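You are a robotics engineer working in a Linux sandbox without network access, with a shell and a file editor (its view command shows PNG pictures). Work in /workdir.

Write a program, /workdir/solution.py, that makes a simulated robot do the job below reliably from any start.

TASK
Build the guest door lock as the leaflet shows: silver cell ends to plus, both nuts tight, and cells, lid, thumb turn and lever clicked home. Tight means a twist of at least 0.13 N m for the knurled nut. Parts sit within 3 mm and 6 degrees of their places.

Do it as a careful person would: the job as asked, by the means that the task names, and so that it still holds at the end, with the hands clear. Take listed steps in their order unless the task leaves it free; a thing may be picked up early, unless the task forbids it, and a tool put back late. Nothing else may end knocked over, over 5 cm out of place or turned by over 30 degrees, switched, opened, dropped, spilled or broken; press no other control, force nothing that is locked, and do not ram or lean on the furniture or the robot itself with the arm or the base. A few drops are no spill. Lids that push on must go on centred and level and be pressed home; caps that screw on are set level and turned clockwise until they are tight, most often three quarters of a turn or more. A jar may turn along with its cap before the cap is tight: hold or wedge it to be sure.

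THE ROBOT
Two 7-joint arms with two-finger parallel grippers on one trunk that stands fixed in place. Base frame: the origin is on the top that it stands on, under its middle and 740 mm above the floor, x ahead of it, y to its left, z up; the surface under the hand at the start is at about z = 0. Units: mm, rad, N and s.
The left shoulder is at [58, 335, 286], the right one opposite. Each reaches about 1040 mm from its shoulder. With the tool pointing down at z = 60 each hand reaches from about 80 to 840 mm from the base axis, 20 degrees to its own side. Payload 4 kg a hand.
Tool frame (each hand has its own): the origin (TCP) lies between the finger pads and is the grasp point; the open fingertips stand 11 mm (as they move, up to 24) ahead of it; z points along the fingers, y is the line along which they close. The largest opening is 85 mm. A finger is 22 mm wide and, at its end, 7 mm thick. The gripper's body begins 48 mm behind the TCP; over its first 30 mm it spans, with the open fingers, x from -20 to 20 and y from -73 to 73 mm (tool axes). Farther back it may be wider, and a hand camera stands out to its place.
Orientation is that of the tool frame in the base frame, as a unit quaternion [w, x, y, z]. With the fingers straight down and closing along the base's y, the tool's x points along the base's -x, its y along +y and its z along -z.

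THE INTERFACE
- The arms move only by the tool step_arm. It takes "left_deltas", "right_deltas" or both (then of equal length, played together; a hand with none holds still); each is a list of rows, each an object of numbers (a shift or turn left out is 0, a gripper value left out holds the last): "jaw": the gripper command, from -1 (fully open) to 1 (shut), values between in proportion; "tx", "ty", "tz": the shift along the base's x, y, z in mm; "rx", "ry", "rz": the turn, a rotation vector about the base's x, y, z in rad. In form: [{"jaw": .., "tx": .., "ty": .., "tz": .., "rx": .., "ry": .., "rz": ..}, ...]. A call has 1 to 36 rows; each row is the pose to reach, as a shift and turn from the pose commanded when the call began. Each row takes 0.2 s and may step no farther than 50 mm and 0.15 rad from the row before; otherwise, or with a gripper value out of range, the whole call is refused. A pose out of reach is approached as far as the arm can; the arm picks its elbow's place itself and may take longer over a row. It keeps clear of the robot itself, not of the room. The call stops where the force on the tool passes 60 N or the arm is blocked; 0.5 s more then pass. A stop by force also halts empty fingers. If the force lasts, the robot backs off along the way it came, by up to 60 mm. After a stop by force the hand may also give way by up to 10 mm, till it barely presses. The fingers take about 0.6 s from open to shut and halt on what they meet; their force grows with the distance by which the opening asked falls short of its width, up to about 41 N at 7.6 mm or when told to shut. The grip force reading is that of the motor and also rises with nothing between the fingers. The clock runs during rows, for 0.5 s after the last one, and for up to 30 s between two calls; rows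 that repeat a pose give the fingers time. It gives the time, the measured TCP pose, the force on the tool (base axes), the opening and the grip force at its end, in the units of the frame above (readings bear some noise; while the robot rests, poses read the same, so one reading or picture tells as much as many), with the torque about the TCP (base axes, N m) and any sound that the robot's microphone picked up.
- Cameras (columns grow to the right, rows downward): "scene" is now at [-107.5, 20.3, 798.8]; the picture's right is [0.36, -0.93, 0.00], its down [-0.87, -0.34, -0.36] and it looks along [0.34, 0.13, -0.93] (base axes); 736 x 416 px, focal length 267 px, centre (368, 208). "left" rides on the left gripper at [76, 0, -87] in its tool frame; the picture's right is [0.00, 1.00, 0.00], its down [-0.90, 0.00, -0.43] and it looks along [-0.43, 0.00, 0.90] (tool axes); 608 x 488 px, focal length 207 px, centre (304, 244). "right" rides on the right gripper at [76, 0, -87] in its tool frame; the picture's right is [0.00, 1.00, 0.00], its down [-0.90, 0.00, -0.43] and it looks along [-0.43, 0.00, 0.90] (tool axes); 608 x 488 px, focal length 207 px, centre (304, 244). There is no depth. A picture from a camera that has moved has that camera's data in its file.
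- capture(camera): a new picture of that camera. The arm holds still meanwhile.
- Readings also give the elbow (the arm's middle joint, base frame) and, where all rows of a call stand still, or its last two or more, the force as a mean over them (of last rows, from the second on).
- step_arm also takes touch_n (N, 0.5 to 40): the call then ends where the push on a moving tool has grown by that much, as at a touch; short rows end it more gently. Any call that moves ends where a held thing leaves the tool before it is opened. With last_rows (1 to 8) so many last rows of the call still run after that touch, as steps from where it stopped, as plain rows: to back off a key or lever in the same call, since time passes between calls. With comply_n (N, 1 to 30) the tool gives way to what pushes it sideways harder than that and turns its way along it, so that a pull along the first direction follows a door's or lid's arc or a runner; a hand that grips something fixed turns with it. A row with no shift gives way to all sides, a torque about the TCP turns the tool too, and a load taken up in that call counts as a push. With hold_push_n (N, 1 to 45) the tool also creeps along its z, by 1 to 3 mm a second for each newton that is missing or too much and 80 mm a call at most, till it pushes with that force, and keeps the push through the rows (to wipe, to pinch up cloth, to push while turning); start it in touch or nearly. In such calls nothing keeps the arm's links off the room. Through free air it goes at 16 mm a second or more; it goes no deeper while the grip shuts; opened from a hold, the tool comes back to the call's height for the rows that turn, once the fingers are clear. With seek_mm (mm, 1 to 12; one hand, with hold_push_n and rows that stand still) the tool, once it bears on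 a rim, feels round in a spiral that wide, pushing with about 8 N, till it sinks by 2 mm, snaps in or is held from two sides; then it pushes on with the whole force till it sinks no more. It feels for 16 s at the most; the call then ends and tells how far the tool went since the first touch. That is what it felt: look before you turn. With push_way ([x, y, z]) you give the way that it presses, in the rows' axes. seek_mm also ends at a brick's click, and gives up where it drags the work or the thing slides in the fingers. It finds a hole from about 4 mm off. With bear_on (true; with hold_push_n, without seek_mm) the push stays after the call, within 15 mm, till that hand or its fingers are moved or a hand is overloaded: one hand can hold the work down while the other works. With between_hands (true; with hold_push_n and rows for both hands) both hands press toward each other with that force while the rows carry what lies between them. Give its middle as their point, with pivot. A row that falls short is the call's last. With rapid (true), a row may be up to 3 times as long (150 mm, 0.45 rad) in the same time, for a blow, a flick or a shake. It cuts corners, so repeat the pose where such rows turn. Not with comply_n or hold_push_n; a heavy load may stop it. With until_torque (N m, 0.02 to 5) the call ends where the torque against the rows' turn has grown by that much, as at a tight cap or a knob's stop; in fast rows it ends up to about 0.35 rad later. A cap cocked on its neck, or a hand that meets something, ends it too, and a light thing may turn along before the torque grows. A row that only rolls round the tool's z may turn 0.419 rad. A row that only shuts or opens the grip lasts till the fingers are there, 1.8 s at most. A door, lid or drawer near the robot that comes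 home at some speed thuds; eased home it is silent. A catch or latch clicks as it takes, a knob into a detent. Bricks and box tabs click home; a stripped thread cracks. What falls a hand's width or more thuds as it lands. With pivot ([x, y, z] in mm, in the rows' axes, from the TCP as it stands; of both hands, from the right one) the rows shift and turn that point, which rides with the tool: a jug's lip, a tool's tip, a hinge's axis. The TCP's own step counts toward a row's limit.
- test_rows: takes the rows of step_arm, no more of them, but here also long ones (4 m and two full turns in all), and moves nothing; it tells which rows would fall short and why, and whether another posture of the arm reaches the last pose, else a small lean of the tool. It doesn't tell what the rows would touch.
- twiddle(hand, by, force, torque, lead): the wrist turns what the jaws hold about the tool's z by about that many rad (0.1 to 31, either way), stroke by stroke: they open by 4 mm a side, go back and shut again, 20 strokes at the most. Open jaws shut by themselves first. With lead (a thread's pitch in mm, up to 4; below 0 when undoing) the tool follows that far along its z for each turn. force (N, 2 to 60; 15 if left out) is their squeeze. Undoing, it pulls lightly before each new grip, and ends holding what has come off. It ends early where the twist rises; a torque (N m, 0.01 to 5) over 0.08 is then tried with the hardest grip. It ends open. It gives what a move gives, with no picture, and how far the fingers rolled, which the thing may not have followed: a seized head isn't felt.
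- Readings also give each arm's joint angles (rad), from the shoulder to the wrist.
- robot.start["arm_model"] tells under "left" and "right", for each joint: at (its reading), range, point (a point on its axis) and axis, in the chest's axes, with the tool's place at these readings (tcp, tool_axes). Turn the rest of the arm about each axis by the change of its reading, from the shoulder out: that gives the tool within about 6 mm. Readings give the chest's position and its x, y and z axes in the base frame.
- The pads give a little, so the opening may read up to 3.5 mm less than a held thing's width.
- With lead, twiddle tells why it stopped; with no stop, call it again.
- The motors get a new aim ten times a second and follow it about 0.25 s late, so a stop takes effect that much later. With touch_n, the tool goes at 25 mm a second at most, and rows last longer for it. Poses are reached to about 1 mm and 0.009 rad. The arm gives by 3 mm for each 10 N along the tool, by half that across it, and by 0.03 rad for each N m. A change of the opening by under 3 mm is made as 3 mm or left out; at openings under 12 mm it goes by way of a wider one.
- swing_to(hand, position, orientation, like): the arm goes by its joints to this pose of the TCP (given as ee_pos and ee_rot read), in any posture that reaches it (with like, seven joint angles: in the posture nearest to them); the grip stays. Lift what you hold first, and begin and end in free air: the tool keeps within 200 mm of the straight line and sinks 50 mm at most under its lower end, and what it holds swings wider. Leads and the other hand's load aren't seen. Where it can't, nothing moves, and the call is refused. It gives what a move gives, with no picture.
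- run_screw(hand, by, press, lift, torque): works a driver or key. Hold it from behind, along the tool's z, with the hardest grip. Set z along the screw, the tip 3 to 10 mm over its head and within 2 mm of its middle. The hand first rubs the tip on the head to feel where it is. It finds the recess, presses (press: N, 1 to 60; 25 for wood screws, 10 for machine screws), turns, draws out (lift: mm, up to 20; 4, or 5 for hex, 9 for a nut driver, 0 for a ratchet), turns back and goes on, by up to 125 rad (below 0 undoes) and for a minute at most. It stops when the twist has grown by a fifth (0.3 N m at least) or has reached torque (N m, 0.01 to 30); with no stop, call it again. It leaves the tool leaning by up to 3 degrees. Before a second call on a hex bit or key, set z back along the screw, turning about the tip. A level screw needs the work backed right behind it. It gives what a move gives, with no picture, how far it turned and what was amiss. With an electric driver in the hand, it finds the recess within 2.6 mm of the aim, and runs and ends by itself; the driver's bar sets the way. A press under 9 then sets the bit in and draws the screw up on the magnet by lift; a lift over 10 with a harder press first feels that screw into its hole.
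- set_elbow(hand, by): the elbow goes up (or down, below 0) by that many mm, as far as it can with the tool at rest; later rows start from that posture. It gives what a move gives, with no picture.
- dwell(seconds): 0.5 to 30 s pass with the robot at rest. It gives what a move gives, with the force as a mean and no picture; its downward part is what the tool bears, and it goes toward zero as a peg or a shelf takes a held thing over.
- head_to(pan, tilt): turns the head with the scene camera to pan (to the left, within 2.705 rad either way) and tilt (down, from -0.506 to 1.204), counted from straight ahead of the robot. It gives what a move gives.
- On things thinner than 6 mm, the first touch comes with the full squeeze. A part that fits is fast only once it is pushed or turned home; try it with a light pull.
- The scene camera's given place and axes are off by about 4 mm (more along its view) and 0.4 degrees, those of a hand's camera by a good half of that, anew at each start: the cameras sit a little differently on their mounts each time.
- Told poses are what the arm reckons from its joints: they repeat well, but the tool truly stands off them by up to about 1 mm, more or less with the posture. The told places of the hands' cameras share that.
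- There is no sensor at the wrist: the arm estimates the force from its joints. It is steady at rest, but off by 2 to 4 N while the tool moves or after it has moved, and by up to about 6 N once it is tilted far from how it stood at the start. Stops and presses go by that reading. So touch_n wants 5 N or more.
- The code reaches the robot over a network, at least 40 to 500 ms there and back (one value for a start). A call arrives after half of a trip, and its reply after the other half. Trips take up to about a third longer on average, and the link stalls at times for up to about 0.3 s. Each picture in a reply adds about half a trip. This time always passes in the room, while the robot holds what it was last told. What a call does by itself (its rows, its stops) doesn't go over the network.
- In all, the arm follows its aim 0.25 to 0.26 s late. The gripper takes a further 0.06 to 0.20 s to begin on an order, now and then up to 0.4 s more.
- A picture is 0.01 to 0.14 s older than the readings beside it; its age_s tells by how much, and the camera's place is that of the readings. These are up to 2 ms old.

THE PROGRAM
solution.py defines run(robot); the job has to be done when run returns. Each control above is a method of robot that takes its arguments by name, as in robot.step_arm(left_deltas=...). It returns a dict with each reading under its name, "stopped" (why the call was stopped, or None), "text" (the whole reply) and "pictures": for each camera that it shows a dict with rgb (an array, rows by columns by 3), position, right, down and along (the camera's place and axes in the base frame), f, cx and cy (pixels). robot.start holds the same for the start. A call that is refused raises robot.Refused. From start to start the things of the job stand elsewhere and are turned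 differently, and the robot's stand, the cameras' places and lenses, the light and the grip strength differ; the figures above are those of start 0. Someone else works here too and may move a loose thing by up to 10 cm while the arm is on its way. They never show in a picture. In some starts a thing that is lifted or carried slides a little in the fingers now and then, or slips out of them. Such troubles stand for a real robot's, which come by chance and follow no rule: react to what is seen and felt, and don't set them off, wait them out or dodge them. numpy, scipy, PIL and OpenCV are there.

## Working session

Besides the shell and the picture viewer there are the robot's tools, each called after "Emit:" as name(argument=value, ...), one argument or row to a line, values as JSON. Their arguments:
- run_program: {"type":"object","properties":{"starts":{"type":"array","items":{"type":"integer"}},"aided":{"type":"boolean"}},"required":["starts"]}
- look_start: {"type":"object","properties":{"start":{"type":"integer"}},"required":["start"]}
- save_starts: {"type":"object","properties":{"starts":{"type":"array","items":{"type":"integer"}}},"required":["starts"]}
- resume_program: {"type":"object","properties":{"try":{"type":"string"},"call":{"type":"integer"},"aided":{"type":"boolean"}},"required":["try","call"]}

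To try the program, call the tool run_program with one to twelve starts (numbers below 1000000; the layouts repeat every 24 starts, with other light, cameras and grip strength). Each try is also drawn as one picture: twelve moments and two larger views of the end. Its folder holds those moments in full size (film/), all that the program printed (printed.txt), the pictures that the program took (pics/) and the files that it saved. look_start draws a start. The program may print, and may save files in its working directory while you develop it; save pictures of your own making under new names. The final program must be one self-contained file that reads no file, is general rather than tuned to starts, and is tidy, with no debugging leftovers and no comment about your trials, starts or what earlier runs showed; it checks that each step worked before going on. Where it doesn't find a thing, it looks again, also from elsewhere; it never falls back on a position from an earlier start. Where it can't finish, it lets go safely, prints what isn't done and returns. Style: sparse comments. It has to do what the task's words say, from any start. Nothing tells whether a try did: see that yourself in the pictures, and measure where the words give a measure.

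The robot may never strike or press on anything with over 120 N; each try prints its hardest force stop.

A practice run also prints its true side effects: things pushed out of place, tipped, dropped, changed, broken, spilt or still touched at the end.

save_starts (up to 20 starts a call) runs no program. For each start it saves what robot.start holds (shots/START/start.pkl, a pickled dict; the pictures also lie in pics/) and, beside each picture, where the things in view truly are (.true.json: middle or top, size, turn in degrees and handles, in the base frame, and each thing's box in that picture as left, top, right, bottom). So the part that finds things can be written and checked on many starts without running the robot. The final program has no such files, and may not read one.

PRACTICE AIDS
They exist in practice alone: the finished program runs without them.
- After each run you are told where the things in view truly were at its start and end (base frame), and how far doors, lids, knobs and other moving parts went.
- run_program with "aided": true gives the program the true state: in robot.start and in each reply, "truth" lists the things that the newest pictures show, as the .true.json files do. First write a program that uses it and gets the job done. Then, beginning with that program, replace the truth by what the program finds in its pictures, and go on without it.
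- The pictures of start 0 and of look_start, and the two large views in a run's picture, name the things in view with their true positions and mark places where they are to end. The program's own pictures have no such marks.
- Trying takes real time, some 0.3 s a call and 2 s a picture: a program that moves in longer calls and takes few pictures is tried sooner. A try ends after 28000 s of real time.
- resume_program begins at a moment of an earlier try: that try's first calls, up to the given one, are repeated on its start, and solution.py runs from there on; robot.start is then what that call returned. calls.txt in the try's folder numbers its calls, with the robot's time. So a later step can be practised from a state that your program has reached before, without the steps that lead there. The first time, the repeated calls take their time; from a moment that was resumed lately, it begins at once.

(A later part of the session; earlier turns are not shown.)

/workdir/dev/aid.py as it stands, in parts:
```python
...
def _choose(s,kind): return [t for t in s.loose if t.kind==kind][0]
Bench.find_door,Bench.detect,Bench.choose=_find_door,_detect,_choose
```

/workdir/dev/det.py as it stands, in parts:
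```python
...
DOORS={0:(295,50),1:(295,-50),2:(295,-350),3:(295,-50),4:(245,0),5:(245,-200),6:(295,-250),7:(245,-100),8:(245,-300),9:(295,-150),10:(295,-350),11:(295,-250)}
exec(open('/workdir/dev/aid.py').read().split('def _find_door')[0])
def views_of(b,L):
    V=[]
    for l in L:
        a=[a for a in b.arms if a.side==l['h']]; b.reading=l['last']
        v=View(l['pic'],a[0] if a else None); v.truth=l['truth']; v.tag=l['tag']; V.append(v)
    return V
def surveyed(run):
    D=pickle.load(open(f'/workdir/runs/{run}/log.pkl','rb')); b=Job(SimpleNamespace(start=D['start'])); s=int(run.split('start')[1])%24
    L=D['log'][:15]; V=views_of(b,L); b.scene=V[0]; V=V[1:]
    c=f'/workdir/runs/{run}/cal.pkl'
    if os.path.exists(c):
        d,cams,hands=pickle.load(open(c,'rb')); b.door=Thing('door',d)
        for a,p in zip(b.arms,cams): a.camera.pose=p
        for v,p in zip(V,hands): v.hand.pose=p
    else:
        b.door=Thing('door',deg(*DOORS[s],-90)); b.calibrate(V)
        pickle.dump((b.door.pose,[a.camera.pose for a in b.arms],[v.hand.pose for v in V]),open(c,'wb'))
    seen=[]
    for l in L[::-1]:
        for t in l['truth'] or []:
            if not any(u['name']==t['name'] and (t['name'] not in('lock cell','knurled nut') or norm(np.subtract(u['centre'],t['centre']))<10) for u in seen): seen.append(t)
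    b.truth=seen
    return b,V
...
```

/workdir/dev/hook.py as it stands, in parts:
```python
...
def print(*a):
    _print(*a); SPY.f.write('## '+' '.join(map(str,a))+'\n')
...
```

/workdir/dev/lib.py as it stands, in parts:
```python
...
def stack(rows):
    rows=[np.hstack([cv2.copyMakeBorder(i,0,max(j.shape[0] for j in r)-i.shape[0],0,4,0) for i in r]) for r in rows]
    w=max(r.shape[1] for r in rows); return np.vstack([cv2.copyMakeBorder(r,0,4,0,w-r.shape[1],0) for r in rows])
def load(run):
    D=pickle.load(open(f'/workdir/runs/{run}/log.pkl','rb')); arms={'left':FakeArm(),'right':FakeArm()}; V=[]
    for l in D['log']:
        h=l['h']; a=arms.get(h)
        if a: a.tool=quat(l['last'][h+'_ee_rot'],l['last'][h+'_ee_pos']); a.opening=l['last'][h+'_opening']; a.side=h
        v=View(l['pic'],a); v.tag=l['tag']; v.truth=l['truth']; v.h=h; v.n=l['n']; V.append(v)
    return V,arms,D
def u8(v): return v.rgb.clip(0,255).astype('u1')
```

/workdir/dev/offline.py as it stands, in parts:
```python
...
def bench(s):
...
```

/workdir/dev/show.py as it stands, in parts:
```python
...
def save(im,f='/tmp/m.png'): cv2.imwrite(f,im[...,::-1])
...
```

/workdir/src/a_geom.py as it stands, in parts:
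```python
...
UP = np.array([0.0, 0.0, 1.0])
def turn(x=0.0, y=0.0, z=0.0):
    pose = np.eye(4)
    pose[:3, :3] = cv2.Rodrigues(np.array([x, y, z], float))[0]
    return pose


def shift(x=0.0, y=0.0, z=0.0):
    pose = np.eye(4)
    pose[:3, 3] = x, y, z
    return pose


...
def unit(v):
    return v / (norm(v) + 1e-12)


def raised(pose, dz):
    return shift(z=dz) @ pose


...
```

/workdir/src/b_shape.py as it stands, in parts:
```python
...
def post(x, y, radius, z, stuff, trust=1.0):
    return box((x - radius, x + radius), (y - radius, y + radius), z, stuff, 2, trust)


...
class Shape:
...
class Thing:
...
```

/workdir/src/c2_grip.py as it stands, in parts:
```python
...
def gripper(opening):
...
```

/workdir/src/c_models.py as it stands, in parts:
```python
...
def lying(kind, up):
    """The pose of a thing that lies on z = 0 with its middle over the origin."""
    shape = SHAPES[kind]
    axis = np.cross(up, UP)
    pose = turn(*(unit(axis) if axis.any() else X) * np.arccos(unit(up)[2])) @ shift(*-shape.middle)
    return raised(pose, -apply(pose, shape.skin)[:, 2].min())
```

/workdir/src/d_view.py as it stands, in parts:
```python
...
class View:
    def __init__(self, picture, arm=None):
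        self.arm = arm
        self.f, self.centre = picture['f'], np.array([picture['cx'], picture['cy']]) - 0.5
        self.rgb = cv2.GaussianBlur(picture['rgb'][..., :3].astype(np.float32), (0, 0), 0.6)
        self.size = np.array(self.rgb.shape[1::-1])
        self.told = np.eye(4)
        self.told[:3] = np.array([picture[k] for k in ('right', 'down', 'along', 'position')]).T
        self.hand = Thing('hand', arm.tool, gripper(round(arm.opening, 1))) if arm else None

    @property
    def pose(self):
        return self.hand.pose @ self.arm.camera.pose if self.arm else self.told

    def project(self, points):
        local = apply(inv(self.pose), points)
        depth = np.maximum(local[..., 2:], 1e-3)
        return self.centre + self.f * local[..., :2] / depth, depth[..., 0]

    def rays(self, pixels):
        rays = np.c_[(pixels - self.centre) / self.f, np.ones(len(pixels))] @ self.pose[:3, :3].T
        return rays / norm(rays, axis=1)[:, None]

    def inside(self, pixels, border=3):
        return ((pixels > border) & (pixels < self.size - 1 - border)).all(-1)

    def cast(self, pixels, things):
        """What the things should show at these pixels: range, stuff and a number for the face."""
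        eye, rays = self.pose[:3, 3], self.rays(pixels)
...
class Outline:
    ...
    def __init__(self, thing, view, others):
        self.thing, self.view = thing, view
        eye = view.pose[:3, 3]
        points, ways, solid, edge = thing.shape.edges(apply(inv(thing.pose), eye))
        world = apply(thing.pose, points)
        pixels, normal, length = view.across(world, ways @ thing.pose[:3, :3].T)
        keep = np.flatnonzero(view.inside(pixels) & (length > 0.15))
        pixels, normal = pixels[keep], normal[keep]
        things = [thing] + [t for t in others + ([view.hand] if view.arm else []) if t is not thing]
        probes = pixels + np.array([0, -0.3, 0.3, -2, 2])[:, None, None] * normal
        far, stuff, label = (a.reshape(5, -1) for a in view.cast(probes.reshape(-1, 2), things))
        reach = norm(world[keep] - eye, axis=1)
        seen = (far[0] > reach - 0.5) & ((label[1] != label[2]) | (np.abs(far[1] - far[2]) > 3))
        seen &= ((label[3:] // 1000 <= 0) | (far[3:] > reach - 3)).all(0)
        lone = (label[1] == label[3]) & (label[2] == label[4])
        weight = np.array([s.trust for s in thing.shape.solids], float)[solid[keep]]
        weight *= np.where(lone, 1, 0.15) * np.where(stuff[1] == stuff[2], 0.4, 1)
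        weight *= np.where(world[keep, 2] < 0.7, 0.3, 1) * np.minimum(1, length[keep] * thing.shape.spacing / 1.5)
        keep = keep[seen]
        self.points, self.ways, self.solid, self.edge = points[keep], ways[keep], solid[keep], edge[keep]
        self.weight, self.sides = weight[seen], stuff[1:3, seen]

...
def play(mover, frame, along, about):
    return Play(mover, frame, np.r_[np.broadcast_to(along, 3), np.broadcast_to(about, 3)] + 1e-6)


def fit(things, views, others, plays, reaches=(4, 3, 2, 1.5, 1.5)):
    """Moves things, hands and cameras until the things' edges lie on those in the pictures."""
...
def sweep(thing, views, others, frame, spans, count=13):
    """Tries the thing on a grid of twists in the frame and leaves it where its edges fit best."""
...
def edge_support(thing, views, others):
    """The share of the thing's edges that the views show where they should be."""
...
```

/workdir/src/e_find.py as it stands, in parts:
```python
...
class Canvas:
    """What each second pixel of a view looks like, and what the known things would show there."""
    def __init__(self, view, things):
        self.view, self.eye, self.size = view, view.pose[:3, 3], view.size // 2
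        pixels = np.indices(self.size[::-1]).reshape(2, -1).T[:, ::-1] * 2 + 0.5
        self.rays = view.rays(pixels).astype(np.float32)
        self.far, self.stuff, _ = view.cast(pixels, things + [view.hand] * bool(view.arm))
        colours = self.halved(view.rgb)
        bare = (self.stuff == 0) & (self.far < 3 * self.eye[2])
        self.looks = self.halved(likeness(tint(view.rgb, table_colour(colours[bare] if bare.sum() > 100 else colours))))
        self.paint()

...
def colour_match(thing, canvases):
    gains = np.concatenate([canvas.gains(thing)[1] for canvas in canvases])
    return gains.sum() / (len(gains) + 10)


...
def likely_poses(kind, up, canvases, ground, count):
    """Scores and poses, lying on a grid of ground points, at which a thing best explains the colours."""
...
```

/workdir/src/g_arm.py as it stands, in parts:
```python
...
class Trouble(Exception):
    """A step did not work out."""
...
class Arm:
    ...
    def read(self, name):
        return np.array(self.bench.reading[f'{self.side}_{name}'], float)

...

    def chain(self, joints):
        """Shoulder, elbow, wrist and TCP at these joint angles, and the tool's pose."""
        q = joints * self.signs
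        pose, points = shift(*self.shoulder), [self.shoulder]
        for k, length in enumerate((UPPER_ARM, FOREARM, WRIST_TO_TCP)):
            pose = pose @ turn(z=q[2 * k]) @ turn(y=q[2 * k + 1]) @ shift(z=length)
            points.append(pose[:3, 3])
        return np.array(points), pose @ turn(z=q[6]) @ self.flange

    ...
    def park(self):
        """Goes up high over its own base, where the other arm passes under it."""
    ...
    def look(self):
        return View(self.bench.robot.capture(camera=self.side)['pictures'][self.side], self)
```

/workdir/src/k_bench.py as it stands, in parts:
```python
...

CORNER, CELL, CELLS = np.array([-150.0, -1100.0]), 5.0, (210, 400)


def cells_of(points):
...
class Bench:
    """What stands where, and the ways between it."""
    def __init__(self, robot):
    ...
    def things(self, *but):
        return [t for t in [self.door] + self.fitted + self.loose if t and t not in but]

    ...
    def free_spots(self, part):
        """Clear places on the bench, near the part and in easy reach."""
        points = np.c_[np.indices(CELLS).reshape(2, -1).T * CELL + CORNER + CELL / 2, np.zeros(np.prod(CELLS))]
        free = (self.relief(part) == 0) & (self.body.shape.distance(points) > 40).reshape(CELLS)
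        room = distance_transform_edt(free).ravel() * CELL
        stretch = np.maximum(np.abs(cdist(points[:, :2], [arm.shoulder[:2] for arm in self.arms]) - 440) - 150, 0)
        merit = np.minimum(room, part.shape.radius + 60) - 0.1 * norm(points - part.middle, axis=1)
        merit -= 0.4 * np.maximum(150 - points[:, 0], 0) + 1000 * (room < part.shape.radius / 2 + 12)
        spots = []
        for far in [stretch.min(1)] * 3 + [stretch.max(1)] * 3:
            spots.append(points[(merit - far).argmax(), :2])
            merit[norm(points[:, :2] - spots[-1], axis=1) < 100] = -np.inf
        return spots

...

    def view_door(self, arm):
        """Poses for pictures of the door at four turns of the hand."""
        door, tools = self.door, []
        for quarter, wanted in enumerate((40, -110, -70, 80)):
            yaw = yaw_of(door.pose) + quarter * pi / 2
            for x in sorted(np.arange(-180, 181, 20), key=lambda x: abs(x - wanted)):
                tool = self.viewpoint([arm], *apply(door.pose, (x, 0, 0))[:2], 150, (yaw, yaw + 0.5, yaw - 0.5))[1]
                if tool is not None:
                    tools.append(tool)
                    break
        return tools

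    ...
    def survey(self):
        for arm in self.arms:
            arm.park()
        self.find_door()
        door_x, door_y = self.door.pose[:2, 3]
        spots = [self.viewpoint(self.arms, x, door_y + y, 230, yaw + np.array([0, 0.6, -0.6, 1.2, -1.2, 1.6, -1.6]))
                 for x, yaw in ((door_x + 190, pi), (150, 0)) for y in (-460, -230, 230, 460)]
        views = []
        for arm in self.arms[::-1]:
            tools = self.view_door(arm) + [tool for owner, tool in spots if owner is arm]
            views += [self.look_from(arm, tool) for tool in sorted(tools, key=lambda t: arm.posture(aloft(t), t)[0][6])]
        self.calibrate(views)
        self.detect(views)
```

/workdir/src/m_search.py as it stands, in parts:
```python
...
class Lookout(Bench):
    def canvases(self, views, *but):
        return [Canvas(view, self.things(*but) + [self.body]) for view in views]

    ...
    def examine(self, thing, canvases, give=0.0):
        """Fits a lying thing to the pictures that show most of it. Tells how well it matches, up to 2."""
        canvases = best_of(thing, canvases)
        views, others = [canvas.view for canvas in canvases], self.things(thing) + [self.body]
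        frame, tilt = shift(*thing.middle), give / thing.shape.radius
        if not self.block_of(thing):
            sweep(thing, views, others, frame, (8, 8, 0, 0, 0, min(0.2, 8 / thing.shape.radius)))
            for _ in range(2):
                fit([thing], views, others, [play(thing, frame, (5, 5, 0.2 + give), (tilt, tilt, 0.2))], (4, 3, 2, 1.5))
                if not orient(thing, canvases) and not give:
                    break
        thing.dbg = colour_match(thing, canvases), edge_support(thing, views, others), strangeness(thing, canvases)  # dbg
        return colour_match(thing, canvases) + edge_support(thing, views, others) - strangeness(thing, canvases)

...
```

```bash
cd /workdir; cp -r src old/src2; python3 - <<'EOF'
import re
s=open('src/k_bench.py').read()
i=s.index('    def view_door(self, arm):')
tail=s[i:]; s=s[:i].rstrip()+'\n'
open('src/k_bench.py','w').write(s)
s=open('src/m_search.py').read()
s+='''
    def overview(self, pan=0.0):
        for arm in self.arms:
            arm.park()
        self.robot.head_to(pan=pan, tilt=1.1)
        return View(self.robot.capture(camera='scene')['pictures']['scene'], self)

    def find_door(self):
        for pan in (0.0, -0.5, 0.5):
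            view = self.overview(pan)
            canvases, found = self.canvases([view]), []
            for (_, pose), flip in itertools.product(likely_poses('door', Z, canvases, GROUND + 25 * UP, 2), (0, pi)):
                door = Thing('door', raised(pose, -25) @ turn(z=flip))
                sweep(door, [view], [], door.pose, (20, 20, 0, 0, 0, 0.08))
                fit([door], [view], [], [play(door, door.pose, (10, 10, 0.1), (0, 0, 0.1))])
                found.append((colour_match(door, canvases) + edge_support(door, [view], []), door))
            match, door = max(found, key=lambda pair: pair[0])
            if match > 1:
                self.door = door
                return view
        raise Trouble('the door is not to be seen')

'''+tail
s=s.replace('''        for arm in self.arms:
            arm.park()
        self.find_door()
''','''        scene = self.find_door()
''')
open('src/m_search.py','w').write(s)

s=open('src/k_bench.py').read()
s=s.replace('''np.array([-150.0, -1100.0]), 5.0, (210, 400)
''','''np.array([-150.0, -1100.0]), 5.0, (210, 400)
GROUND = np.dstack([np.dstack(np.indices(CELLS)) * CELL + CORNER + CELL / 2, np.zeros(CELLS)])
''')
s=s.replace("points = np.c_[np.indices(CELLS).reshape(2, -1).T * CELL + CORNER + CELL / 2, np.zeros(np.prod(CELLS))]","points = GROUND.reshape(-1, 3)")
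open('src/k_bench.py','w').write(s)

s=open('src/d_view.py').read()
s=s.replace('''    def __init__(self, picture, arm=None):
        self.arm = arm
''','''    def __init__(self, picture, bench, arm=None):
        self.arm = arm
''')
s=s.replace('''        self.hand = Thing('hand', arm.tool, gripper(round(arm.opening, 1))) if arm else None
''','''        hands = {a: a.hand for a in bench.arms}
        self.hand = hands.get(arm)
        self.robot = [bench.body, *hands.values(), *[link for a in bench.arms for link in a.links]]
''')
s=s.replace("others + ([view.hand] if view.arm else [])","others + view.robot")
open('src/d_view.py','w').write(s)

s=open('src/e_find.py').read()
s=s.replace("things + [view.hand] * bool(view.arm))","things + view.robot)")
open('src/e_find.py','w').write(s)

s=open('src/g_arm.py').read()
s=s.replace('''    def chain(self, joints):''','''    @property
    def hand(self):
        return Thing('hand', self.tool, gripper(round(self.opening, 1)))

    @property
    def links(self):
        points = self.chain(self.joints)[0]
        return [Thing('link', shift(*a) @ tilted(b - a), Shape([post(0, 0, 56, (-50, norm(b - a) + 50), 'white', 0)]))
                for a, b in zip(points[:2], points[1:])]

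    def chain(self, joints):''')
s=s.replace("['pictures'][self.side], self)","['pictures'][self.side], self.bench, self)")
open('src/g_arm.py','w').write(s)

s=open('src/a_geom.py').read()
s=s.replace('''def raised(pose, dz):''','''def tilted(way):
    """The least turn that takes z to that direction."""
    axis = np.cross(UP, way)
    return turn(*(unit(axis) if axis.any() else np.array([1, 0, 0])) * np.arccos(np.clip(unit(way)[2], -1, 1)))


def raised(pose, dz):''')
open('src/a_geom.py','w').write(s)

s=open('src/c_models.py').read()
s=s.replace('''    axis = np.cross(up, UP)
    pose = turn(*(unit(axis) if axis.any() else X) * np.arccos(unit(up)[2])) @ shift(*-shape.middle)
''','''    pose = tilted(up).T @ shift(*-shape.middle)
''')
open('src/c_models.py','w').write(s)

s=open('src/m_search.py').read()
s=s.replace("Canvas(view, self.things(*but) + [self.body])","Canvas(view, self.things(*but))").replace("self.things(thing) + [self.body]","self.things(thing)")
s=s.replace("[tool for owner, tool in spots if owner is arm]","[tool for owner, tool in spots if owner is arm]")
open('src/m_search.py','w').write(s)

s=open('dev/aid.py').read()
s=s.replace("Bench.find_door,Bench.detect,Bench.choose=_find_door,_detect,_choose","Bench.detect,Bench.choose=_detect,_choose")
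open('dev/aid.py','w').write(s)
s=open('dev/det.py').read()
s=s.replace("View(l['pic'],a[0] if a else None)","View(l['pic'],b,a[0] if a else None)").replace("L=D['log'][:15]","L=D['log'][:17]")
open('dev/det.py','w').write(s)
EOF
dev/build.sh dev/aid.py dev/state.py dev/t1.py; cd dev; ./p <<'EOF'
from det import *
D=pickle.load(open(f'/workdir/runs/016_start24/log.pkl','rb'))
print([t['name'] for t in D['log'][0]['truth']])
ims=[]
for s in (25,32):
    b,V=surveyed(f'016_start{s}'); C=b.canvases([b.scene])[0]
    im=u8(b.scene).copy(); m=cv2.resize(np.uint8(C.stuff.reshape(C.size[::-1])>0),tuple(b.scene.size),interpolation=0)
    im[cv2.morphologyEx(m,cv2.MORPH_GRADIENT,np.ones((2,2)))>0]=(255,0,255); ims.append(im)
save(stack([ims]))
EOF
```

```text
1648 solution.py
['spring cassette', 'lock circuit board', 'square spindle', 'brass tailpiece', 'cell holder', 'lock cover', 'lock cell', 'lock cell', 'lock cell', 'lock cell', 'knurled nut', 'battery lid', 'thumb turn', 'door lever']
```

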